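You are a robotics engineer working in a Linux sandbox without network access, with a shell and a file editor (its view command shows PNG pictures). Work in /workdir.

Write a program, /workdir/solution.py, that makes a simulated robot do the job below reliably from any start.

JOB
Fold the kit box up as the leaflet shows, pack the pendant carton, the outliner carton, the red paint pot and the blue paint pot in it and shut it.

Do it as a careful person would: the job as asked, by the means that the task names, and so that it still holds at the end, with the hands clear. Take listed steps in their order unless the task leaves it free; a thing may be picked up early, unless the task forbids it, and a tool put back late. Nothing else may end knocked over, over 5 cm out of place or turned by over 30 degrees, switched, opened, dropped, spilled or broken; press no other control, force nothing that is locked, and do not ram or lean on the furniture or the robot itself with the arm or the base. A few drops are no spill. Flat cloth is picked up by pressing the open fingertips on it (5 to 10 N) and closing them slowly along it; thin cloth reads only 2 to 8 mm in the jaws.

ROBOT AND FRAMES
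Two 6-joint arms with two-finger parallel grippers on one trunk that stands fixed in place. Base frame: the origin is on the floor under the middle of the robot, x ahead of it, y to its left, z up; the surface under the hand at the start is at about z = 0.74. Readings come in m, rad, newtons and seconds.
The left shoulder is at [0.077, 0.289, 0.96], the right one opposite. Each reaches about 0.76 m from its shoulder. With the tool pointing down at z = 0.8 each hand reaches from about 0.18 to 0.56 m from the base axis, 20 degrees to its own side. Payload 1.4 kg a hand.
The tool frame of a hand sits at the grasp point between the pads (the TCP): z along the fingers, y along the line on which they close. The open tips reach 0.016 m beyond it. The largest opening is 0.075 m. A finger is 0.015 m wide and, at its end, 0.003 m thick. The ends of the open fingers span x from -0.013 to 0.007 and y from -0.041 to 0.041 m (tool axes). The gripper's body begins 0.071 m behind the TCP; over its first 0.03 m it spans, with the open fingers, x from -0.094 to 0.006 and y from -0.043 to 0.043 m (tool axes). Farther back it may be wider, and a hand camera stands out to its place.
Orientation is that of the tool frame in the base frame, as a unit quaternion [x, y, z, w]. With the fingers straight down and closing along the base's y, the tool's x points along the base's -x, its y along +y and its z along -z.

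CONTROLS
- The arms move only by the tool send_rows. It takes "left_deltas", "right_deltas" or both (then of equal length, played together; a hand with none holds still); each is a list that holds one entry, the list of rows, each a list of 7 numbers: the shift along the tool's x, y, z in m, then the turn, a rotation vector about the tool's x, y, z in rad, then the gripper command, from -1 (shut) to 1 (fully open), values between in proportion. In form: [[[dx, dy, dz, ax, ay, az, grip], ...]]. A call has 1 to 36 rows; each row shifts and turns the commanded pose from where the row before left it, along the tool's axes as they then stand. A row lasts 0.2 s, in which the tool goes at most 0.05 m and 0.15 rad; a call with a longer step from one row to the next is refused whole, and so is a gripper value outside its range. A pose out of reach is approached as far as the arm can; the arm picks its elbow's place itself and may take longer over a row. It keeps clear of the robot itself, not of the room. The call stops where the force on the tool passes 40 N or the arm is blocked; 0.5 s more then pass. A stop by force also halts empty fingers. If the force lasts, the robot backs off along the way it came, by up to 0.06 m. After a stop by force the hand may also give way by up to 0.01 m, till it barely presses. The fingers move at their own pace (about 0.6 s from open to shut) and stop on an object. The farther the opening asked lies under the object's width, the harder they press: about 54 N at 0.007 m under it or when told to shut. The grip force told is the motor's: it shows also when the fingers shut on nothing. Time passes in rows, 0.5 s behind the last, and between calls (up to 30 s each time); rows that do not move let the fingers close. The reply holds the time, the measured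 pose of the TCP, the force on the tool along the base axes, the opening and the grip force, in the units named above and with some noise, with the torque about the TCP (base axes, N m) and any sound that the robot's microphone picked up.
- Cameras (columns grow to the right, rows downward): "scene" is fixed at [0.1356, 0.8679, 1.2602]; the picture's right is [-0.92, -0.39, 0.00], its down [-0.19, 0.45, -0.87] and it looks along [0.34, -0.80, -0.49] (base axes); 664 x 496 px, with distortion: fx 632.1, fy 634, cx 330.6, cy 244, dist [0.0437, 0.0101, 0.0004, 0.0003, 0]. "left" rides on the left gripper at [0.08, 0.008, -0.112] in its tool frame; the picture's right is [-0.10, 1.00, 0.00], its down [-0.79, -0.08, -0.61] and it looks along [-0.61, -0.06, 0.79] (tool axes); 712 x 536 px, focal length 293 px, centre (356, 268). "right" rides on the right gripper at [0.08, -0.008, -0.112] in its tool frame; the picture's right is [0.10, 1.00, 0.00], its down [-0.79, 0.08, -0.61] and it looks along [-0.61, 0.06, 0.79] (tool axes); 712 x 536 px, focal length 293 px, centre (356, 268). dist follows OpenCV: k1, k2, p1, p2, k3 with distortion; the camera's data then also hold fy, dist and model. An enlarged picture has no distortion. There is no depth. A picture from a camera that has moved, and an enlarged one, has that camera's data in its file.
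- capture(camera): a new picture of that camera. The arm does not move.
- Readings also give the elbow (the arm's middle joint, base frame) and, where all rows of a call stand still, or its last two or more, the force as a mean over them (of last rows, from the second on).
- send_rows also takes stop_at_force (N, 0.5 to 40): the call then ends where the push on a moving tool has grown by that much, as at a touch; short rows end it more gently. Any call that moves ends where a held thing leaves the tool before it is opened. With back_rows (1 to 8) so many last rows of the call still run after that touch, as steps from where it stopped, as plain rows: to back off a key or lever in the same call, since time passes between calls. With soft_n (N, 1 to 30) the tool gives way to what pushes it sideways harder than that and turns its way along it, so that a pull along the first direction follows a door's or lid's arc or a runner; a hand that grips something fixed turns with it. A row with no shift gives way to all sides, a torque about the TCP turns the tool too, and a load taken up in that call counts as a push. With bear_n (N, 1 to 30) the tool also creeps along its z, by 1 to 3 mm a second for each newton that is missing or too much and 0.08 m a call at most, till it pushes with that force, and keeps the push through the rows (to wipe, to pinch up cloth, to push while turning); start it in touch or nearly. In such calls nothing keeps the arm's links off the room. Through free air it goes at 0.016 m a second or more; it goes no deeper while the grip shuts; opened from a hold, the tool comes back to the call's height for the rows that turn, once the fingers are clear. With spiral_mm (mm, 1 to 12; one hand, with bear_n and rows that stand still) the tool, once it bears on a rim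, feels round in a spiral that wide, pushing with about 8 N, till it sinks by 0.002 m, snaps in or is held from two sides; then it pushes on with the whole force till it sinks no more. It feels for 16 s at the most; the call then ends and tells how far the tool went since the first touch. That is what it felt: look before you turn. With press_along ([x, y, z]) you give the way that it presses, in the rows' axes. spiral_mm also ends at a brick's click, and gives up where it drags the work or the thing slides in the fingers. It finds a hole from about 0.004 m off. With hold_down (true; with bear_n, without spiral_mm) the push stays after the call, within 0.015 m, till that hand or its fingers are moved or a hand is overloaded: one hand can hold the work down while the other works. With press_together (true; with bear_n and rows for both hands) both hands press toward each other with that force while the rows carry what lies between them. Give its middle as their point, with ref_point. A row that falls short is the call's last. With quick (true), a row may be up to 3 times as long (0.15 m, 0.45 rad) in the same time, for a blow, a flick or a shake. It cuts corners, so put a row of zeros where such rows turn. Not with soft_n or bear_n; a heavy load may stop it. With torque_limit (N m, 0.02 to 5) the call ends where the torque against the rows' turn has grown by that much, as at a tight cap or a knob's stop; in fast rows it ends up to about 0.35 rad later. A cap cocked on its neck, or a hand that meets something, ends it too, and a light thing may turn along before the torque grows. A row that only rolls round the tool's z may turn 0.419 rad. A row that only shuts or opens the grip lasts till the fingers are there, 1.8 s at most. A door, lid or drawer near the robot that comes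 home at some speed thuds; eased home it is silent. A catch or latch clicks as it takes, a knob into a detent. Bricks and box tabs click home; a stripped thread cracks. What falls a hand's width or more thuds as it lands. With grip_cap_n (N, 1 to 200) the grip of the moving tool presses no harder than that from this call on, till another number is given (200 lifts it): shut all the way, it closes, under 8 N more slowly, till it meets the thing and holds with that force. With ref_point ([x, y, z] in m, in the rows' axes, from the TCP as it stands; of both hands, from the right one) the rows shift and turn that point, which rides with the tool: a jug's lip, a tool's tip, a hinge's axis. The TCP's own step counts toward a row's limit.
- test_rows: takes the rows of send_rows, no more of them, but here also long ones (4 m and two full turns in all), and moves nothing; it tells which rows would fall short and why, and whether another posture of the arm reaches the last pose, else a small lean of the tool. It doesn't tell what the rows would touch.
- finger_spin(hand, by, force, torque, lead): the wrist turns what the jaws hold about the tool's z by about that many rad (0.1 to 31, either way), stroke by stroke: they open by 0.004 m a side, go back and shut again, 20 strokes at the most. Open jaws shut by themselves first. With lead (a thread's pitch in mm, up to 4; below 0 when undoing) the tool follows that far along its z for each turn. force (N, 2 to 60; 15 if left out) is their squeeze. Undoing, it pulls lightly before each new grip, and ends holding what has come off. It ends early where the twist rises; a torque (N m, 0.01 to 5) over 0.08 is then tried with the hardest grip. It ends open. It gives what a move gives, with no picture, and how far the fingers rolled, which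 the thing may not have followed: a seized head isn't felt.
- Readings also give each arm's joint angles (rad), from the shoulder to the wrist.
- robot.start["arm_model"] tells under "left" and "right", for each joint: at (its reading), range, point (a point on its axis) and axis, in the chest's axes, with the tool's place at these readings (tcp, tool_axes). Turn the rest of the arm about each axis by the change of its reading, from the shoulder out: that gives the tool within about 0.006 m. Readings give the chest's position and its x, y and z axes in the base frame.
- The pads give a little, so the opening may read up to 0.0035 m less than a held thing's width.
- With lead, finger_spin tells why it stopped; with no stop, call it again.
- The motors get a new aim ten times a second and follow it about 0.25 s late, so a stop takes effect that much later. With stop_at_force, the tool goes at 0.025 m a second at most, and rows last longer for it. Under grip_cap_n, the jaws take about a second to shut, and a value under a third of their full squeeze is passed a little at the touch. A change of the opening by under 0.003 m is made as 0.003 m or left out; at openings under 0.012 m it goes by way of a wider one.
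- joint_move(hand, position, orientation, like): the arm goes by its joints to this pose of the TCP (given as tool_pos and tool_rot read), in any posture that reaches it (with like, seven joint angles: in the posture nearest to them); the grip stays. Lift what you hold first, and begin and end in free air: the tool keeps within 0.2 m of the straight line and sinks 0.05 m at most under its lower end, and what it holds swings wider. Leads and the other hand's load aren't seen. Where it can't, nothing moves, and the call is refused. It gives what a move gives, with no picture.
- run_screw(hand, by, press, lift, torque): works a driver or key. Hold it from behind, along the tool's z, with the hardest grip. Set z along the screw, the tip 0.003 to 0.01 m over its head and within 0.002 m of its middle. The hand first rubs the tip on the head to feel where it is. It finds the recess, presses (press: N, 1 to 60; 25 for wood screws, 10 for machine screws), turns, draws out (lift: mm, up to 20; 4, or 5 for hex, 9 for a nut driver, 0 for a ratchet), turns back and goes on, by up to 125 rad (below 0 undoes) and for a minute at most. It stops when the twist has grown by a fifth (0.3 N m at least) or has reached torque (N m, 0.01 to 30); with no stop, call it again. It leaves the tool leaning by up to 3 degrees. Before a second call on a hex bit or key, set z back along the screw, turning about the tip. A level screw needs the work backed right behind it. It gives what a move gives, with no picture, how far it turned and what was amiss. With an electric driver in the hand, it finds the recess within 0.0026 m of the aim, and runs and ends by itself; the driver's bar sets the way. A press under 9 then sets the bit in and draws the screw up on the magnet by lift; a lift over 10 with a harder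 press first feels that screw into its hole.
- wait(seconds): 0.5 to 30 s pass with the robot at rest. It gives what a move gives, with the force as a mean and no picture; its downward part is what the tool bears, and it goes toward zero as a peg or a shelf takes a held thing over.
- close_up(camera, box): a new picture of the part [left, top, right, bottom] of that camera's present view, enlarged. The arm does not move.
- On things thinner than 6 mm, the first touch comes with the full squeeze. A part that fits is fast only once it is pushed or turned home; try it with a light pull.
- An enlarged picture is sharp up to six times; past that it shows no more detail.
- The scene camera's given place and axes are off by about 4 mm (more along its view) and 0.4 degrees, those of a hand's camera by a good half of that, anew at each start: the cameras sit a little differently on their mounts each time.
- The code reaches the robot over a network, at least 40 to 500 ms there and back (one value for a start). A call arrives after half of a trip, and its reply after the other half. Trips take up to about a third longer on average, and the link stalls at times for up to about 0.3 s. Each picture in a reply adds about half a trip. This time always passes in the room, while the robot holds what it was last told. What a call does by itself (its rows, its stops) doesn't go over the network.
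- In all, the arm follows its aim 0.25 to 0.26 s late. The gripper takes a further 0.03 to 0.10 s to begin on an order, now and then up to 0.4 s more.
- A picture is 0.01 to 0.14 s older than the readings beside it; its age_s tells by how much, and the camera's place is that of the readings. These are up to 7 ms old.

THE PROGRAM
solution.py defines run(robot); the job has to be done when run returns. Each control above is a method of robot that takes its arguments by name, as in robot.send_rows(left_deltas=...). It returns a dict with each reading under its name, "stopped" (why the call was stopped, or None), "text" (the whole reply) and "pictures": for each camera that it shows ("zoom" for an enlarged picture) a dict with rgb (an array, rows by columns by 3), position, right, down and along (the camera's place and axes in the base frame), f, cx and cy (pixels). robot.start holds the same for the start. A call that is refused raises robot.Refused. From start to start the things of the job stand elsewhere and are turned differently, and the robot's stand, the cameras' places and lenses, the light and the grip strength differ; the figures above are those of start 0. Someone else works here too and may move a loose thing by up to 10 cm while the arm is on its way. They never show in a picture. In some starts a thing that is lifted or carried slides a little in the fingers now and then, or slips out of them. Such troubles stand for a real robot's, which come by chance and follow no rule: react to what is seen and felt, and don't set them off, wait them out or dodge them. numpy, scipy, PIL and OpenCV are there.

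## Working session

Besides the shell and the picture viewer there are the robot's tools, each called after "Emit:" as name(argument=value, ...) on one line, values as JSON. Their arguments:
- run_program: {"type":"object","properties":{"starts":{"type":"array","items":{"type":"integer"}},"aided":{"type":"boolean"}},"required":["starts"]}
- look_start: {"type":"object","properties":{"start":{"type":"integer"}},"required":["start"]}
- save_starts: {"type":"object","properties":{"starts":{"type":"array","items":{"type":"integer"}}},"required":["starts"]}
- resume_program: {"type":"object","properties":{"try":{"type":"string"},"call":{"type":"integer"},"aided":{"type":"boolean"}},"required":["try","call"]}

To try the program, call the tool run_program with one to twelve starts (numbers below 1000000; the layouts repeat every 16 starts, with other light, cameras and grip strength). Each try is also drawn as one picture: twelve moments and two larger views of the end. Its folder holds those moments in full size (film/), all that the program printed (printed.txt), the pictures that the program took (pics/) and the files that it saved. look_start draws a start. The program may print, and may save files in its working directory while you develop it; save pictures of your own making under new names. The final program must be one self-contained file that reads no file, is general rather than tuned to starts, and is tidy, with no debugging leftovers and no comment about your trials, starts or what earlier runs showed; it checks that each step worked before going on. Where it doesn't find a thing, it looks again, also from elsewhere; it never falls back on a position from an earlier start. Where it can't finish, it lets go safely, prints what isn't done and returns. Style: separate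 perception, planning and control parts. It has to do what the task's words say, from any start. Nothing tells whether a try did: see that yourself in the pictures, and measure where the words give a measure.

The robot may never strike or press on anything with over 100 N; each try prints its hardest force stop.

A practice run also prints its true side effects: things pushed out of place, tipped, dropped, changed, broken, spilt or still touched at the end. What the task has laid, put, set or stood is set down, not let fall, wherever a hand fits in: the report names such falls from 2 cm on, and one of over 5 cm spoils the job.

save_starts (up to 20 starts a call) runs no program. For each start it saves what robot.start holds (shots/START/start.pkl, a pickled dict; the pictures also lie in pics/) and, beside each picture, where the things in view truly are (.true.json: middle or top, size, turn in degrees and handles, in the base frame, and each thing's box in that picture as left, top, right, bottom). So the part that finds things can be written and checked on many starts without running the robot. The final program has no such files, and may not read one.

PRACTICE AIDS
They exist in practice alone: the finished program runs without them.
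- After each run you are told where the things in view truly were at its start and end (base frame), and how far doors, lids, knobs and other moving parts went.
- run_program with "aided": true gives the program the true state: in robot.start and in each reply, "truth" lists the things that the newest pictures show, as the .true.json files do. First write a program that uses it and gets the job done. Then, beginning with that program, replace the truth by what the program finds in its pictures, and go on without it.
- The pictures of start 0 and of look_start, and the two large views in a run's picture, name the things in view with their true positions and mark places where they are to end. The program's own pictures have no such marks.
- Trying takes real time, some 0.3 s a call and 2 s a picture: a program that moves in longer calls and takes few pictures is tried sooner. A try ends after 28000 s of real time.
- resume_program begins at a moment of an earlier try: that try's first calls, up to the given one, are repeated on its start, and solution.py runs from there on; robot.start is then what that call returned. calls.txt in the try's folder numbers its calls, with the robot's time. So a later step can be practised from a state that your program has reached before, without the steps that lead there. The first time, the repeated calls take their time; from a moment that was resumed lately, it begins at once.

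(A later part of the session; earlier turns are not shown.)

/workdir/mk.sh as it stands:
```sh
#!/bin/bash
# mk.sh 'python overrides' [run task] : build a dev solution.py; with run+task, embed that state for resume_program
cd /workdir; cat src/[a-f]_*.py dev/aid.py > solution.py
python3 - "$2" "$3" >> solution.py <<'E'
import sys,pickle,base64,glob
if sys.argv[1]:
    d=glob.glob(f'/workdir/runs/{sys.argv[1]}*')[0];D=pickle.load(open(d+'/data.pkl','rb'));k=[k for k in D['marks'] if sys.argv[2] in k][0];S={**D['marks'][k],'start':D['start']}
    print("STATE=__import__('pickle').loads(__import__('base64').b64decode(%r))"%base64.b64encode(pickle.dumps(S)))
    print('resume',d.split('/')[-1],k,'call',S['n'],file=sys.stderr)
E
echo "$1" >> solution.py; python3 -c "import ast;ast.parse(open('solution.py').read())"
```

```bash
cd /workdir && cat dev/aid.py && cat t/tb2.py
```

```text
# ---- development harness ----
import pickle,time,traceback
np.set_printoptions(precision=1,suppress=True,linewidth=200)
NAMES={'right side':'side+','left side':'side-','right front ear':'front ear+','left front ear':'front ear-','right back ear':'back ear+','left back ear':'back ear-','front wall':'front','wall top':'top','inner wall':'inner','back wall':'back','lid':'lid','right lid wing':'wing+','left lid wing':'wing-','lid flap':'flap'}
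SHORT=lambda n:''.join(w[0] for w in n.rstrip('+-').split())+n[-1] if n[-1] in '+-' else n
_print=print
def print(*a,**k):
    if SIM: return _print(*a,**k)
    with open('log.txt','a') as f: _print(*a,file=f)
KEEP=True;VERB=set();WATCH=[];UNTIL=None;SIM=False;NOW=['']
I=lambda v:np.round(v).astype(int)
class Spy:
    "counts calls, keeps truth, pictures and the state for resuming"
    def __init__(s,robot,start=None):
        s.r=robot;s.start=start or robot.start;s.Refused=getattr(robot,'Refused',RuntimeError);s.n=0;s.time=0;s.things={};s.ang={};s.shots=[];s.marks={};s.rig=None;s.eat(robot.start);s.log=[];s.k=0
    def eat(s,r):
        s.fresh={}
        for t in r.get('truth',[]):
            s.things[t['name']]=t
            if 'now' in t: s.fresh[NAMES[t['name'][8:]]]=t['now']
        s.ang.update(s.fresh)
    def __getattr__(s,k):
        def f(**kw):
            r=getattr(s.r,k)(**kw);s.n+=1;s.time=r.get('time_s',0) or s.time
            if r.get('heard'): print('SOUND',s.n,r['heard'])
            if r.get('stopped'): print('STOP',s.n,r['stopped'][:90])
            if k in('capture','close_up'):
                s.eat(r);pic=dict(list(r['pictures'].values())[0]);pic['rgb']=cv2.imencode('.png',pic['rgb'])[1] if KEEP and k=='capture' and pic['rgb'] is not None else None
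                s.shots.append(dict(n=s.n,cam=kw['camera'],pic=pic,truth=r.get('truth'),ang=dict(s.ang),fresh=dict(s.fresh),q={h:x.q for h,x in s.rig.hands.items()},ws={h:x.opening for h,x in s.rig.hands.items()},step=NOW[0]))
            return r
        return f
    def box(s):
        t=s.things['kit box'];return Box(turn(Z,t['yaw']),vec(t['centre'][0]*1e3,t['centre'][1]*1e3,740),{**dict.fromkeys(PANELS,0.),**s.ang})
    def mark(s,name):
        g=s.rig;g.room.misses=();s.marks[name]=dict(n=s.n,task=name,order=s.order,ang=dict(s.ang),things=dict(s.things),room=pickle.dumps(plain(g.room)),tracker=(g.tracker.state,g.tracker.covariance),clicks=g.link.clicks,readings={k:v for k,v in g.link.readings.items() if k[:4] in('left','righ')},hands={h:{k:v for k,v in vars(x).items() if k not in('link','arm')} for h,x in g.hands.items()})
    def save(s): pickle.dump(dict(shots=s.shots,marks=s.marks,log=s.log,start={**s.start,'pictures':{c:{k:v for k,v in p.items() if k!='rgb'} for c,p in s.start['pictures'].items()}}),open('data.pkl','wb'))
def plain(o):
    if hasattr(o,'__dataclass_fields__'): return ('@',type(o).__name__,{k:plain(v) for k,v in vars(o).items()})
    if isinstance(o,dict): return {k:plain(v) for k,v in o.items()}
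    return o
def unplain(o):
    if isinstance(o,tuple) and len(o)==3 and isinstance(o[0],str) and o[0]=='@': return globals()[o[1]](**{k:unplain(v) for k,v in o[2].items()})
    if isinstance(o,dict): return {k:unplain(v) for k,v in o.items()}
    return o
def restore(job,S):
    rig=job.rig;SPY.n=S['n'];SPY.ang=S['ang'];SPY.things=S['things'];vars(rig.room).update(vars(unplain(pickle.loads(S['room']))));rig.tracker.adopt(*S['tracker']);rig.link.clicks=S['clicks']
    for h,d in S['hands'].items(): vars(rig.hands[h]).update(d)
def run(robot):
    global SPY
    S=globals().get('STATE');SPY=Spy(robot,S and S['start']);job=Job(SPY);SPY.rig=job.rig;t0=time.time()
    try:
        if S: restore(job,S);job.rig.link.readings.update(S['readings']);job.rig.link.readings.update(robot.start)
        else: job.take_stock();print('table',I(job.room.table.origin[:2]),job.room.table.yaw,*[n[:3]+str(I(i.origin[:2])) for n,i in job.room.items.items()])
        tasks=job.tasks();SPY.order=[w for w,_ in tasks]
        if S: tasks.sort(key=lambda t:S['order'].index(t[0]) if t[0] in S['order'] else SPY.order.index(t[0]));tasks=tasks[[w for w,_ in tasks].index(S['task']):];SPY.order=S['order']
        for what,action in tasks:
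            SPY.mark(what);NOW[0]=what;print(f'== {what} (call {SPY.n}, t {SPY.time:.0f}, real {time.time()-t0:.0f})')
            if UNTIL and UNTIL in what: break
            job.room.start_afresh();action()
        else: print('DONE')
    except Trouble as e: print('TROUBLE',e)
    except Exception: print(traceback.format_exc())
    try:
        job.rig.withdraw()
        for h in job.rig.hands.values(): job.rig.park(h)
    except Exception as e: print('parking',e)
    print('end call',SPY.n,'t %.0f'%SPY.time)
    if not SIM: SPY.save()
def zoom(P,half=130):
    cam=SPY.start['pictures']['scene'];d=np.array(P)/1e3-cam['position'];z=d@np.array(cam['along'])
    u=cam['f']*(d@np.array(cam['right']))/z+cam['cx'];v=cam['f']*(d@np.array(cam['down']))/z+cam['cy'];r=half/1e3*cam['f']/z
    u=np.clip(u,r,664-r);v=np.clip(v,r*.75,496-r*.75)
    SPY.close_up(camera='scene',box=[float(x) for x in(u-r,v-r*.747,u+r,v+r*.747)])
def hook(owner,name,before=None,after=None):
    g=globals();orig=g[name] if owner is None else getattr(owner,name)
    def f(*a,**k):
        if before: before(*a,**k)
        r=orig(*a,**k)
        if after: after(r,*a,**k)
        return r
    g.__setitem__(name,f) if owner is None else setattr(owner,name,f)
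def desc(R):
    z=-R[:,2];L=exp_rot(np.cross(Z,z)/max(np.linalg.norm(np.cross(Z,z)),1e-9)*np.arccos(np.clip(z[2],-1,1)));Y0=L.T@R@DOWN.T
    return '(%.0f %.0f,%.0f)'%(np.degrees(np.arctan2(Y0[1,0],Y0[0,0])),*np.degrees(np.arcsin(z[:2])))
verb=lambda:any(v in NOW[0] for v in VERB)
def angles(B,names): return ' '.join(f"{SHORT(n)}={B.angles[n]:.0f}"+(f"/{SPY.fresh[n]:.0f}" if n in SPY.fresh else f"/({SPY.ang[n]:.0f})" if n in SPY.ang else '') for n in names)
SHARES=[]
def _see0(T,view,radius=24): SPY.shots[-1].setdefault('see',[]).append(dict(before=(T.state,T.covariance),radius=radius)) if SPY.shots else 0
def _scan(T,views,loose): SPY.shots[-1].setdefault('scan',[]).append(dict(before=(T.state,T.covariance),n=len(views),loose=loose)) if SPY.shots else 0
hook(Tracker,'scan',_scan)
def _see1(r,T,view,*a,**k): SHARES.append('-' if r is None else '%.0f'%(r*100))
hook(Tracker,'see',_see0,_see1)
def _insp(r,rig,box,creases=()):
    B=rig.room.box;e=B.origin[:2]-SPY.box().origin[:2] if 'kit box' in SPY.things and SPY.fresh else ''
    print('  box',I(B.origin[:2]),I(B.yaw),I(e) if len(e) else '',angles(B,[n for n in CREASES if n in creases or abs(B.angles[n]-SPY.fresh.get(n,B.angles[n]))>5]),'|',*SHARES[-14:]);SHARES.clear()
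hook(Rig,'inspect',None,_insp)
hook(Rig,'sight',None,lambda r,*a,**k:SHARES.append(SHARES.pop()+'[%.0f]'%np.linalg.norm(r)) if SHARES else 0)
def _lev(lv,*a): l=lv.lever;print('  lever',l.hand,I(lv.rig.room.box.local(l.foot)[:2]),l.side,l.lean,l.most,'%.2f'%l.score)
hook(Levering,'arrive',_lev)
TR=[]
def _land(lv,roll,inset): n=lv.lever.fold.name;TR[:]=['    %s i%.0f:'%(angles(lv.rig.room.box,[n]).split('=')[1],inset)]
hook(Levering,'land',lambda *a:(PROBE.clear(),_land(*a)))
hook(Levering,'press',None,lambda r,lv,*a,**k:TR.append('%.0f/%.0f/%.0f'%(lv.hand.opening,lv.hand.squeeze,np.linalg.norm(lv.hand.link.readings[lv.hand.name+'_contact_force']))))
def _pr(r,lv,roll,*a,**k):
    if not PROBE: return
    h=lv.hand;t=lv.lever.tip(h.opening);TR[-1]='%.1f'%(h.where(t*(1,-1,1))[2]-h.where(t)[2]-h.opening*sind(roll))
PROBE=[]
hook(Levering,'press',None,_pr);hook(Levering,'probe',lambda *a:PROBE.append(1),lambda r,*a:(PROBE.clear(),TR.append('r%.1f'%r)))
hook(Levering,'bite',None,lambda r,lv,*a:TR.append('b%.0f/%.0f'%(lv.hand.opening,lv.hand.squeeze)))
hook(Levering,'leave',lambda *a:print(*TR))
hook(Rig,'withdraw',lambda *a:print('    withdraw',*TR) if TR else 0);hook(Levering,'leave',None,lambda *a:TR.clear())
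def true_tool(rig,h,names=()):
    "tool pose in the box frame, from a picture"
    T=rig.tracker;keep=T.state,T.covariance;v=rig.view(h);B=T.box().folded({n:SPY.fresh[n] for n in names if n in SPY.fresh});T.expect(B,5,2)
    T.reset(T.ERRORS[h.name][Arm.LOCAL],GIVE*-h.arm.torques(h.q,h.force,h.tip),.02);st,_,met=T.fit(v,T.state,(24,16,10,6,4,3));p,R=h.arm.true_pose(v.q,st[T.ERRORS[h.name]]);B=T.box(st);T.adopt(*keep)
    return B.local(p),B.R.T@R,B,met.mean() if len(met) else 0
def _press(r,lv,roll,*a,**k):
    if not verb(): return
    h=lv.hand;l=lv.lever;names=[n for n in CREASES if n in NOW[0]];p,R,B,m=true_tool(lv.rig,h,names);w=h.opening;out=lv.rig.room.box.R.T@l.out
    a,b=p+R@l.tip(w),p+R@(l.tip(w)*(1,-1,1));f=lv.rig.room.box.local(l.fold.foot(lv.rig.room.box,l.place,0));Rr=h.arm.true_pose(h.q-GIVE*h.arm.torques(h.q,h.force,h.tip))[1]
    print(f'    r{roll:.0f} read {np.degrees(np.arcsin(-l.side*Rr[2,1])):.1f} true {np.degrees(np.arcsin(-l.side*R[2,1])):.1f} w{w:.1f} f{h.squeeze:.1f} anchor out {(a-f)@out:.1f} z {a[2]:.1f} free out {(b-f)@out:.1f} z {b[2]:.1f} slid {(B.origin-lv.rig.room.box.origin)@l.out:.0f} F',I(h.link.readings[h.name+'_contact_force']),'%.0f%%'%(100*m),*['%.0f'%SPY.fresh.get(n,-99) for n in names])
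hook(Levering,'press',None,_press)
def _push(pu,*a): p=pu.plan;print('  push',p.hand,'%.2f'%p.score,desc(p.path[1].R),desc(p.path[len(p.path)//2].R),*(['hold',I(pu.box.local(p.holder.p)[:2]),desc(p.holder.R)] if p.holder else []))
hook(Pushing,'hold_down',_push);hook(Pushing,'stop_with',_push)
def _step(r,pu,goal):
    if not verb(): return
    h=pu.hand;B=pu.box;zoom(h.where()-10*Z,120);W=WATCH or [n for n in CREASES if SPY.fresh.get(n,0)>3]
    print('   ',I(B.local(goal.p)),'e',I(B.local(h.where())-B.local(goal.p+pu.shift)),'F',I(h.pushing()@B.R),'sl',I((pu.slid()@B.R)[:2]),I(B.local(SPY.box().origin)[:2]),' '.join(f"{SHORT(n)}={SPY.fresh[n]:.0f}" for n in W if n in SPY.fresh))
hook(Pushing,'step',None,_step)
hook(None,'slide_box',lambda rig,p:print('  slide',p.hand,'%.2f'%p.score,I(rig.room.box.local(p.path[1].p)),'by',I(p.path[-2].p-p.path[1].p)[:2]))
def _car(c): p=c.plan;print('  carry',p.item.name[:4],p.hand,'%.2f'%p.score,I(p.item.origin[:2]),desc(p.goal(p.item).R),'->',I(p.target.origin),desc(p.goal(p.target).R))
hook(Carrying,'run',_car)
def _item(r,view,item,*a):
    t=SPY.things.get(item.name);print('    seen',r and (I(r.origin-item.origin)[:2],I(r.yaw-item.yaw)),'w%.1f'%view.opening,*(['true',I(np.array(t['centre'])*1e3-item.origin-item.size[2]/2*Z),t['tilt']] if t else []))
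hook(None,'measure_item',None,_item)
def _sq(r,la,cap):
    if not verb(): return
    h,o=la.hand,la.holder;B=la.box;zoom(B.at(0,-78,40),110);F=lambda x:I(-np.array(x.link.readings[x.name+'_contact_force'])@B.R)
    print('    cap',cap,'w%.1f S%.0f'%(h.opening,h.squeeze),'pin',I(B.local(h.where())),F(h),'oth',np.round(B.local(o.where()),1),I(o.force[2]),I(o.pushing()@B.R),F(o),'lag',I(np.linalg.norm(o.arm.pose(o.command)[0]-o.arm.pose(o.q)[0])),'box',I(B.local(SPY.box().origin)[:2]),' '.join(f"{SHORT(n)}={SPY.fresh[n]:.0f}" for n in('front','top','inner','side+','side-') if n in SPY.fresh))
hook(Latching,'squeeze',None,_sq);hook(Latching,'pinch',None,lambda r,la:_sq(r,la,'pinched'))
hook(Latching,'press_home',lambda la:print('    press',desc(la.press.R)))
hook(None,'pull_item',lambda rig,p,it:print('  pull',it.name[:4],p.hand,'%.2f'%p.score,I(it.origin[:2]),desc(p.path[0].R),'->',I(p.path[2].p[:2])))
def _mf(r,v,B): print('    flap %.0f'%r,'edge',I(np.array(flap_edge(B.folded({'flap':r})))))
hook(None,'measure_flap',None,_mf)
def _meas(r,cl,ang): r=cl.rig.room.box;print('    ajar',I(cl.box.local(r.origin)[:2]),I(r.origin[:2]-SPY.box().origin[:2]),angles(r,['back','lid','flap']),'edge',I(np.array(flap_edge(r))),SHARES[-1])
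hook(Closing,'measure',None,_meas)
def _sw(r,h,*a):
    if np.abs(h.lag()).max()>.025: print('    lag',h.name,np.round(h.lag()*1e3))
hook(Hand,'swing',None,_sw);hook(Hand,'regain',lambda h:print('    regain',h.name,np.round(h.lag()*1e3)))
# ---- drop experiment
DROPS=0;SEED=0;SPAN=(4,32);DROP=dict(left=None,count={},rng=None,name='')
def _taken(r,c):
    DROP['rng']=DROP['rng'] or np.random.default_rng(SEED);n=r.name
    if DROP['count'].get(n,0)<DROPS: DROP['count'][n]=DROP['count'].get(n,0)+1;DROP.update(left=int(DROP['rng'].integers(*SPAN)),name=n,c=c)
hook(Carrying,'take',None,_taken)
_call=Link.call
def _dropping(link,control,**kw):
    if DROP['left'] is not None and control=='send_rows' and DROP['c'].hand.name+'_deltas' in kw:
        h=DROP['c'].hand;rows=kw[h.name+'_deltas'][0];k=DROP['left']
        if k<len(rows):
            p,R=h.arm.pose(h.command)
            for row in rows[:k+1]: p=p+R@np.array(row[:3])*1e3;R=R@exp_rot(np.array(row[3:6]))
            print('  DROP',DROP['name'][:4],'at',I(SPY.rig.room.box.local(p+R@PADS)));DROP['left']=None
            rows+=[[0]*6+[-1] for _ in range(min(max(k+7-len(rows),0),36-len(rows)))]
            for row in rows[k:k+2]: row[6]=min(2*(h.opening+7)/75-1,1)
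        else: DROP['left']-=len(rows)
    return _call(link,control,**kw)
Link.call=_dropping
def _where(name):
    t=SPY.things[name];B=SPY.rig.room.box;return '%s true %s tilt %s yaw %s'%(name[:4],I(B.local(np.array(t['centre'])*1e3)),t['tilt'],t['yaw'])
_search=Job.search
def _searching(job,name):
    try: r=_search(job,name);print('  FOUND',_where(name),'as',I(job.room.box.local(r.origin)),I(r.size),'shot',len(SPY.shots));return r
    except Trouble: print('  LOST',_where(name),'shot',len(SPY.shots));raise
Job.search=_searching
_pack=Job.pack
def _packing(job,name):
    try: _pack(job,name);DROP['left']=None;print('  PACKED',_where(name))
    except Trouble as e:
        if not DROPS: raise
        print('  FAILED',e,_where(name));DROP['left']=None
Job.pack=_packing
# ---- tumbling experiment
def tumble(job,name,rng,angle):
    rig,room=job.rig,job.room;item=room.items[name]
    for room.attempt in rng.integers(3,99,4):
        plan=plan_transfer(job.arms,room,rig.parked_spheres(),item,[item],[0.])
        if plan.score>0: break
    else: return print('  no grasp',name)
    c=Carrying(rig,plan);item=c.take();h=c.hand;g=plan.goal(item,90);h.move(g)
    n=600;axes=turn(Z,rng.uniform(0,360,n))@X;ang=np.radians(angle+rng.uniform(-15,5,n));z=rng.uniform(35,90,n)
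    P=vec(*g.p[:2],TABLE)+z[:,None]*Z;ok=np.ones(n)
    for s in (.25,.5,.75,1):
        R=exp_rot(axes*ang[:,None]*s)@g.R;ok=np.minimum(ok,ease(h.arm,room,g.p+(P-g.p)*s,R,PADS,plan.width+10,working=False,others=rig.other(h).spheres()))
    k=np.argmax(np.minimum(ok,.5)-z/1000)
    if ok[k]<.3: print('  no tumble',name);h.move(plan.goal(item,2))
    else: h.move(Goal(P[k],R[k],PADS,speed=10));print('  tumble',name[:4],I(np.degrees(ang[k])),I(z[k]))
    h.move(Goal(grip=plan.width+14),Goal(),Goal());h.move(Goal(g.p+20*Z,g.R,PADS,speed=12));rig.view(h)
    t=SPY.things[name];room.items[name]=replace(item,origin=vec(*np.array(t['centre'][:2])*1e3,TABLE))
def tumbling(job):
    rng=np.random.default_rng(SEED+int(job.room.box.origin[0]*10))
    def one(name):
        try: tumble(job,name,rng,rng.choice([85,110,130]))
        except Trouble as e: job.recover(e)
    def look():
        print('  survey from',len(SPY.shots));job.rig.survey()
        for n,i in job.room.items.items(): job.rig.view_from_above(vec(*np.array(SPY.things[n]['centre'][:2])*1e3,TABLE));print('  ',_where(n),'shot',len(SPY.shots)-1)
    return [('tumbling '+i.name,partial(one,i.name)) for i in ITEMS]+[('looking',look)]
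from tb import *
import glob,os
def one(run):
    D,arms,T=setup(run);out=[]
    for k,s in enumerate(D['shots']):
        if 'packing' not in s['step'] or s['ws'][s['cam']]<30: continue
        name=s['step'][12:];at(D,T,k);v=view_of_shot(D,s,arms);t=truth(D,k,name);c=np.array(t['centre'])*1e3
        if c[2]>760: continue
        item=replace(next(i for i in ITEMS if i.name==name),origin=vec(c[0],c[1],t['foot_top_z'][0]*1e3),yaw=t['yaw'])
        a=measure_item(v,item)
        if a is None: continue
        b=measure_item(v,replace(a,upright=False));sc=SC[-1]
        out.append((name[:4],int(a.origin[2]>741),sc,*(np.abs(a.local(b.origin)[:2]) if b else (99,99)),abs(b.yaw-a.yaw) if b and a.label else 0))
    return out
if __name__=='__main__':
    with Pool(2) as p: R=sum(p.map(one,[os.path.basename(d) for d in sorted(glob.glob('/workdir/runs/064_*'))]),[])
    for n in('pend','outl','red ','blue'):
        for ib in(0,1):
            A=np.array([r[2:] for r in R if r[:2]==(n,ib)]);print(n,ib,len(A),'score min %.2f med %.2f'%(A[:,0].min(),np.median(A[:,0])),'err med',np.median(A[:,1:],0),'max',A[:,1:].max(0))
```

```bash
cd /workdir && ./mk.sh 'DROPS=3;SEED=2' 064_start37 "packing the pendant"; sed -n 520,625p src/c_perception.py; sed -n 335,385p src/e_control.py; sed -n 715,830p src/e_control.py; sed -n 1,160p src/f_job.py
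```

```text
def find_leaflet(views, table):
    survey, half = Survey(views), Leaflet.WIDTH / 2
    top = survey.map("table", TABLE)
    ends = np.vstack([patch(-10, 10, y, y + 25) for y in (half + 5, -half - 30)])
    parts = [(-top, patch(0, 15, -half, half)), (top, patch(-15, 0, -half, half)), (top / 2, ends)]
    on_table = table.support(survey.points(TABLE)) > 150
    origin, yaw, score = survey.match(parts, table.yaw + np.arange(-50, 51, 2), on_table)
    return Leaflet(origin, yaw) if score > 1.0 else None


def locate_box(views, box, swivel):
    """Searches the whole table for a box that is folded like this one, and turned by no more than swivel."""
    survey, points = Survey(views), box.moved(0, 0, 0).cloud()
    levels = 25 * np.round((points[:, 2] - TABLE) / 25)
    parts = [(survey.map("card", TABLE + level) * np.float32(np.mean(levels == level)), points[levels == level])
             for level in set(levels)]
    origin, yaw, score = survey.match(parts, box.yaw + np.arange(-swivel, swivel, 4))
    return box.moved(*origin[:2], yaw) if score > 0.25 else None


def item_pattern(survey, item, z, band):
    """The rim of the label or lid of an item that stands at height z, inside and outside."""
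    if not item.upright:
        return outline_pattern(survey, item, z)
    (length, width, height), grid = item.size, patch(-60, 60, -60, 60, survey.cell / 2)
    if item.label:
        shift = (width - item.label) / 2 * bool(item.colour)
        beyond = (np.abs(grid[:, :2] - (0, shift)) - (length / 2, item.label / 2)).max(1)
        image = survey.map("light", z + height)
    else:
        beyond = np.linalg.norm(grid, axis=1) - length / 2
        image = survey.map(item.colour, z + height - 3) / 2
    parts = [(image, grid[(beyond < 0) & (beyond > -band)]), (-image, grid[(beyond > 0) & (beyond < band)])]
    if item.label and item.colour:
        stripe = patch(-length / 2, length / 2, -width / 2, width / 2 - item.label, survey.cell / 2)
        parts.append((survey.map(item.colour, z + height) * 0.3, stripe))
    return parts


def outline_pattern(survey, item, z):
    """An item that lies any way up: something of its size that is white or of its colour."""
    grid = patch(-60, 60, -60, 60, survey.cell)
    beyond = replace(item, origin=0 * X, yaw=0.0).distance(grid + 10 * Z)
    white, coloured = (survey.map(kind, z + item.size[2] / 2) for kind in ("white", item.colour or "black"))
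    image = cv2.GaussianBlur(np.maximum(white, coloured), (0, 0), 4 / survey.cell) / 1.5
    return [(image, grid[beyond <= 0]), (-image, grid[(beyond > 4) & (beyond < 16)])]


def measure_item(view, item, doubt=15):
    """The item's exact place, if the view shows it about where it is thought to be."""
    survey = Survey([view], item.origin[:2], (doubt + 56,) * 2, 1.0)
    near = np.linalg.norm(survey.grid - item.origin[:2], axis=-1) < doubt
    yaws = item.yaw + np.arange(-16, 17, 2) if item.label else [0]
    origin, yaw, score = survey.match(item_pattern(survey, item, item.origin[2], 3), yaws, near)
    return replace(item, origin=vec(*origin[:2], item.origin[2]), yaw=yaw) if score > 0.4 else None


def find_item(views, item, possible):
    """Searches the places that are possible."""
    survey = Survey(views, (430, 0), (350, 600), 3.0)
    yaws = range(-180, 180, 10) if item.label else [0]
    origin, yaw, score = survey.match(item_pattern(survey, item, TABLE, 7), yaws, possible(survey.points(TABLE)))
    return replace(item, origin=origin, yaw=yaw) if score > 0.3 else None
            return (20 * sum(np.linalg.norm(eye - view.camera().eye) < 100 for view in earlier)
                    + self.tracker.foresee(name, q, free[name], wanted))

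        free = {name: free_pixels(Camera(arm.lens, arm.lens_turn, arm.focal, arm.centre), hand_hulls(opening))
                for name, arm in self.arms.items()}
        return self.view_of(target, cost, hands, opening)

    def view_from_above(self, target):
        return self.view_of(target, lambda name, q: np.linalg.norm((self.arms[name].camera_pose(q)[0] - target)[:2]))

    def find_box(self, views):
        box = locate_box(views, self.tracker.box(), 180)
        if box is not None:
            self.expect(box, 15, 4)
        return box is not None and self.confirm(views)

    def find_item(self, views, name, upright=True, wrong=()):
        """Where the views show an item, apart from the other items and from the wrong places."""
        def possible(points):
            taken = [other.distance(points + 10 * Z) < 5 for other in (*room.items.values(), *wrong)]
            return (room.table.support(points) > -12) & (room.leaflet.distance(points) > 10) & ~np.any(taken, 0)

        room = self.room
        room.items.pop(name, None)
        item = find_item(views, next(replace(item, upright=upright) for item in ITEMS if item.name == name), possible)
        if item is not None:
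            in_box = np.abs(room.box.local(item.origin)).max() < 75
            room.items[name] = replace(item, origin=item.origin + CARD * Z * in_box)
        return item is not None

    def check_item(self, view, item, doubt=15):
        measured = measure_item(view, item, doubt)
        if measured is None:
            raise Trouble(f"the {item.name} is not where it should be")
        self.room.items[item.name] = measured
        return measured

    def calibrate(self, hand):
        """Measures an arm's errors against the flat blank."""
        views, wanted = [], Tracker.ERRORS[hand.name][Arm.LASTING]
        for y in (0, 120, -40):
            views.append(self.best_view(self.room.box.at(0, y, 0), wanted, views, [hand.name], MAX_OPENING))
            self.take_in(views[-1], 45)
        self.tracker.see_fingertips(views)

    def sight(self, hand, was, point, obstacles=()):
        """Looks at the box from where a hand is about to touch it. Gives how far a point of it has moved."""
        self.expect(self.room.box, 2.0, 0.7)
        share = self.take_in(self.view(hand, obstacles))
        shift = self.room.box.at(*was.local(point)) - point
        if share is not None and share < 0.4 or np.linalg.norm(shift) > 15:
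    foot = hand.touch_down(top.p + shift, PULL)
    hand.move(Goal(foot + end.p - top.p, force=-PULL * Z, speed=5), Goal(force=-PULL * Z))
    item = rig.room.items[item.name] = replace(item, origin=item.origin + shift + (hand.where() - foot) * (1, 1, 0))
    hand.move(Goal(hand.where() + STANDOFF * Z, speed=8))
    rig.check_item(rig.view_from_above(item.origin), item, 25)


class Carrying:
    """Takes an item and sets it down elsewhere."""

    SQUEEZE = 16.0

    def __init__(self, rig, plan):
        self.rig, self.plan, self.hand = rig, plan, rig.hands[plan.hand]
        self.above = HOVER + 25 * (plan.target.origin[2] > TABLE or plan.item.origin[2] > TABLE)

    @property
    def holding(self):
        return 14 < self.hand.opening < self.plan.width + 7 and self.hand.grip == 0

    def check_hold(self):
        if not self.holding:
            raise Trouble(f"the {self.plan.item.name} is not in the jaws")

    def take(self):
        """Gives the item as it stood."""
        rig, plan, hand = self.rig, self.plan, self.hand
        rig.park(rig.other(hand))
        rig.travel(hand, plan.goal(plan.item, self.above, 16))
        item = rig.check_item(rig.view(hand), plan.item)
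        hand.move(plan.goal(item, 35))
        hand.lower_to(plan.goal(item).p, 25, 0)
        hand.move(Goal(grip=0), *[Goal()] * 4, grip_cap=self.SQUEEZE)
        self.check_hold()
        del rig.room.items[item.name]
        return item

    def bring(self, target):
        """Gives the target as it is seen from over it."""
        rig, plan, hand = self.rig, self.plan, self.hand
        self.check_hold()
        rig.travel(hand, replace(plan.goal(target, self.above), grip=0.0), 45.0)
        self.check_hold()
        if target.origin[2] == TABLE:
            return target
        held = replace(target, origin=hand.where() - plan.height * Z)
        shift = rig.sight(hand, rig.room.box, target.origin, [np.vstack([held.rim(0), held.rim(held.size[2])])])
        return replace(target, origin=target.origin + shift)

    def set_down(self, target):
        hand, goal = self.hand, self.plan.goal(target)
        hand.move(replace(goal, p=goal.p + self.above * Z))
        hand.settle(goal.p)
        hand.lower_to(goal.p, 30, 5)
        self.check_hold()
        hand.move(Goal(grip=self.plan.width + 8), Goal(), Goal())
        hand.move(Goal(hand.aimed()[0] + (self.above + 5) * Z, speed=10))
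        try:
            self.rig.check_item(self.rig.view(hand), target)
        except Trouble:
            self.rig.check_item(self.rig.view_from_above(target.origin), target)

    def run(self):
        source = self.take()
        try:
            self.hand.move(self.plan.goal(source, self.above))
            self.set_down(self.bring(self.plan.target))
        except Trouble:
            if self.holding:
                self.hand.move(Goal(vec(*self.hand.where()[:2], self.plan.goal(source, self.above).p[2]), speed=10))
                self.set_down(self.bring(source))
            raise


# ======================================================================================
# The job
# ======================================================================================

FOLDING_PLACE, ROLLING_PLACE, SHUTTING_PLACE = (372, 40, 0), (372, 125, 14), (372, 15, 0)  # x, y and yaw of the box
FAR_WING_PLACE, NEAR_WING_PLACE = (395, 0, 22), (387, 18, -4)
PLACES = FOLDING_PLACE, ROLLING_PLACE, FAR_WING_PLACE, NEAR_WING_PLACE, SHUTTING_PLACE


@dataclass
class Step:
    """A fold: how it is planned and done, and how far it has come."""
    what: str
    place: tuple  # where the box lies best for it
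    plan: callable  # of the room
    do: callable  # of the plan; gives the angles that creases should have afterward
    creases: tuple  # those that may end at any angle
    wanted: float  # angle of the first of them that needs no further attempt
    least: float  # angle with which the job goes on after several attempts
    good: float = 0.45  # score of a plan that is good enough
    needless: float = np.inf  # angle with which it is left out


class Job:
    NEAR = 14.0  # the box is not moved by less

    def __init__(self, robot):
        self.rig = Rig(robot)
        self.room, self.arms = self.rig.room, self.rig.arms

    def find_everything(self, views):
        rig, room = self.rig, self.room
        if rig.find_box(views):
            room.table = find_table(views) or room.table
            room.leaflet = find_leaflet(views, room.table)
        return room.leaflet and all([rig.find_item(views, item.name) for item in ITEMS])

    def take_stock(self):
        rig, views = self.rig, []
        for lean in (-8, -18, -13):
            try:
                if self.room.table is None:
                    rig.find_wall(lean)
                views += rig.survey()
                if self.find_everything(views):
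                    for hand in list(rig.hands.values())[::-1]:
                        rig.calibrate(hand)
                    return
            except Trouble as trouble:
                self.recover(trouble)
        raise Trouble("blank, table, leaflet and items were not all found")

    # --- Making room

    def move_item(self, name, plan_of, done):
        """Carries an item as planned till it is where it should be. One that cannot be taken is drawn away first,
        and one that fell is set down properly even if it fell into its place."""
        rig, room, fallen = self.rig, self.room, False
        for _ in range(8):
            item = room.items.get(name) or self.search(name)
            carry = plan_of(item) if fallen or not done(item) else Transfer()
            if carry.score <= 0 and done(item):
                return
            pull = None if carry.score > 0 else plan_pull(self.arms, room, rig.parked_spheres(), item)
            try:
                if pull is None:
                    Carrying(rig, carry).run()
                elif pull.score > 0:
                    pull_item(rig, pull, item)
                else:
                    raise Trouble(f"no hand can get at the {name}")
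                fallen = False
            except Trouble as trouble:
                room.attempt, fallen = room.attempt + 1, name not in room.items
                self.recover(trouble, 12)
                self.look_over(room.box)
                room.items.pop(name, None)
        raise Trouble(f"the {name} could not be put where it belongs")

    def search(self, name):
        """Looks for an item all over the table and in the box, and then closely at what seems to be it."""
        rig = self.rig
        for _ in range(2):
            views = rig.survey() + [rig.view_from_above(self.room.box.origin)]
            for upright in (True, False):
                wrong = []
                while len(wrong) < 3 and rig.find_item(views, name, upright, wrong):
                    wrong.append(self.room.items[name])
                    with suppress(Trouble):
                        return rig.check_item(rig.view_from_above(wrong[-1].origin), wrong[-1])
        self.room.items.pop(name, None)
        raise Trouble(f"the {name} is nowhere to be seen")

    def in_the_way(self, item, boxes, gap):
        return any(item.distance(box.cloud() * (1, 1, 0) + (TABLE + 10) * Z).min() < gap for box in boxes)

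    def clearing(self, boxes, item):
        return plan_clearing(self.arms, self.room, self.rig.parked_spheres(), item, boxes)

    def set_aside(self, item, boxes, gap):
        later = [next(stations(self.room, *place), self.room.box) for place in PLACES]
        self.move_item(item.name, partial(self.clearing, boxes + later),
                       lambda item: not self.in_the_way(item, boxes, gap))

    def move_box(self, target):
        for _ in range(6):
            if self.room.box.apart(target) < self.NEAR:
                return
            stage, _ = plan_stage(self.arms, replace(self.room, items={}), target)
            way = swept(self.room.box, stage)
            for item in list(self.room.items.values()):
                if item.origin[2] == TABLE and self.in_the_way(item, way[2:], 14):
                    self.set_aside(item, way, 14)
            stage, plan = plan_stage(self.arms, self.room, target)
            slide_box(self.rig, plan)
            self.look_over(stage)

    def better_station(self, step, enough):
        """A place at which the box would lie better for a step, unless its plan has enough of a score already."""
        room = self.room
        bare = replace(room, items={name: item for name, item in room.items.items() if item.origin[2] > TABLE})
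        best, target = step.plan(bare).score, None
        if best < enough and max(room.box.angles["side+"], room.box.angles["side-"]) > 50:
            for station in itertools.islice(stations(room, *step.place), 40):
                score = step.plan(replace(bare, box=station)).score if station.apart(room.box) > self.NEAR else -np.inf
                if score > best + 0.05:
                    best, target = score, station
                if best >= step.good + 0.05:
                    break
        return target

    def arrange(self, step):
        """A plan for a step, after the box and the items were moved if they had to be."""
        room = self.room
        for enough in (step.good, step.good - 0.2, 0.1):
            target = self.better_station(step, enough)
            if target is None:
                break
            self.move_box(target)
        plan = step.plan(room)
        for gap in (30, 60, 90):
            for item in list(room.items.values()):
                if (item.origin[2] == TABLE and plan.score < step.good and self.in_the_way(item, [room.box], gap)
                        and step.plan(replace(room, items={})).score > plan.score + 0.1):
                    self.set_aside(item, [room.box], gap)
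                    plan = step.plan(room)
        if plan.score < 0:
            raise Trouble("the hands cannot get at the box")
        return plan

    # --- Folding

    def recover(self, trouble, play=MAX_OPENING):
        print("Trying again:", trouble)
        self.room.caution += 8 * ("would meet" in str(trouble))
        self.rig.withdraw(play)

    def look_over(self, expected, loose=()):resume 064_start37 packing the pendant carton call 872
```

Emit:
resume_program(try="064_start37", call=872, aided=true)

```text
start 37: the program ran to its end; ended at 3630 s after 695 calls; force stops 0; side effects: kit blue was dropped, not set down; kit liner was dropped, not set down; outliner carton was let fall 5 cm into its place; picture: runs/073_start37/film.png
truly, at the start (base frame, m): kit box middle [0.489, 0.15, 0.741], turned 12.0 degrees; pendant carton middle [0.624, -0.257, 0.75], turned 83.0 degrees; kit box inside top [0.489, 0.151, 0.743], turned 12.0 degrees; outliner carton middle [0.482, -0.213, 0.75], turned 164.0 degrees; red paint pot middle [0.315, -0.049, 0.752], turned -123.0 degrees; blue paint pot middle [0.298, -0.151, 0.752], turned -107.0 degrees; kit box left side middle [0.388, 0.129, 0.741], turned to -0.0 degrees (shut 90.0, open 0.0); kit box left front ear middle [0.41, 0.023, 0.741], turned to -0.0 degrees (shut 90.0, open 0.0); kit box left back ear middle [0.367, 0.234, 0.741], turned to 0.0 degrees (shut 90.0, open 0.0); kit box front wall middle [0.511, 0.043, 0.741], turned to -0.0 degrees (shut 90.0, open 0.0); kit box wall top middle [0.517, 0.014, 0.741], turned to -0.0 degrees (shut 90.0, open 0.0); kit box back wall middle [0.467, 0.256, 0.741], turned to -0.0 degrees (shut 90.0, open 0.0); kit box inner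 wall middle [0.523, -0.015, 0.741], turned to -0.0 degrees (shut 90.0, open 0.0); kit box left lid wing middle [0.356, 0.341, 0.741], turned to 0.0 degrees (shut 90.0, open 0.0); kit box lid middle [0.447, 0.356, 0.741], turned to 0.0 degrees (shut 90.0, open 0.0); kit box right side middle [0.59, 0.17, 0.741], turned to -0.0 degrees (shut 90.0, open 0.0)
truly, at the end (base frame, m): kit box middle [0.369, 0.017, 0.741], turned 0.0 degrees; blue paint pot middle [0.695, -0.403, 0.752], turned -79.0 degrees; kit box left back ear middle [0.321, 0.095, 0.768], turned to 89.8 degrees (shut 90.0, open 0.0); kit box back wall middle [0.368, 0.099, 0.768], turned to 87.8 degrees (shut 90.0, open 0.0); kit box wall top middle [0.369, -0.062, 0.795], turned to 77.3 degrees (shut 90.0, open 0.0); kit box front wall middle [0.369, -0.065, 0.768], turned to 89.6 degrees (shut 90.0, open 0.0); kit box inner wall middle [0.369, -0.058, 0.77], turned to 101.8 degrees (shut 90.0, open 0.0); kit box lid flap middle [0.369, -0.054, 0.767], turned to 85.4 degrees (shut 90.0, open 0.0); kit box lid middle [0.369, 0.024, 0.792], turned to 94.4 degrees (shut 90.0, open 0.0); kit box left lid wing middle [0.296, 0.021, 0.771], turned to 88.1 degrees (shut 90.0, open 0.0); kit box left side middle [0.292, 0.016, 0.768], turned to 89.7 degrees (shut 90.0, open 0.0); kit box right side middle [0.445, 0.017, 0.768], turned to 89.7 degrees (shut 90.0, open 0.0)
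truly, parts that move: kit box left side turns from 90 (shut) to 0 (open) degrees: -0 at the start, -0 to 89.7 on the way, 89.7 at the end; kit box left front ear turns from 90 (shut) to 0 (open) degrees: -0 at the start, -0 to 89.6 on the way, 89.6 at the end; kit box left back ear turns from 90 (shut) to 0 (open) degrees: 0 at the start, 0 to 97.1 on the way, 89.8 at the end; kit box front wall turns from 90 (shut) to 0 (open) degrees: -0 at the start, -0 to 89.6 on the way, 89.6 at the end; kit box wall top turns from 90 (shut) to 0 (open) degrees: -0 at the start, -0 to 77.6 on the way, 77.3 at the end; kit box back wall turns from 90 (shut) to 0 (open) degrees: -0 at the start, -0 to 90.5 on the way, 87.8 at the end; kit box inner wall turns from 90 (shut) to 0 (open) degrees: -0 at the start, -0 to 101.8 on the way, 101.8 at the end; kit box left lid wing turns from 90 (shut) to 0 (open) degrees: 0 at the start, 0 to 88.1 on the way, 88.1 at the end
```

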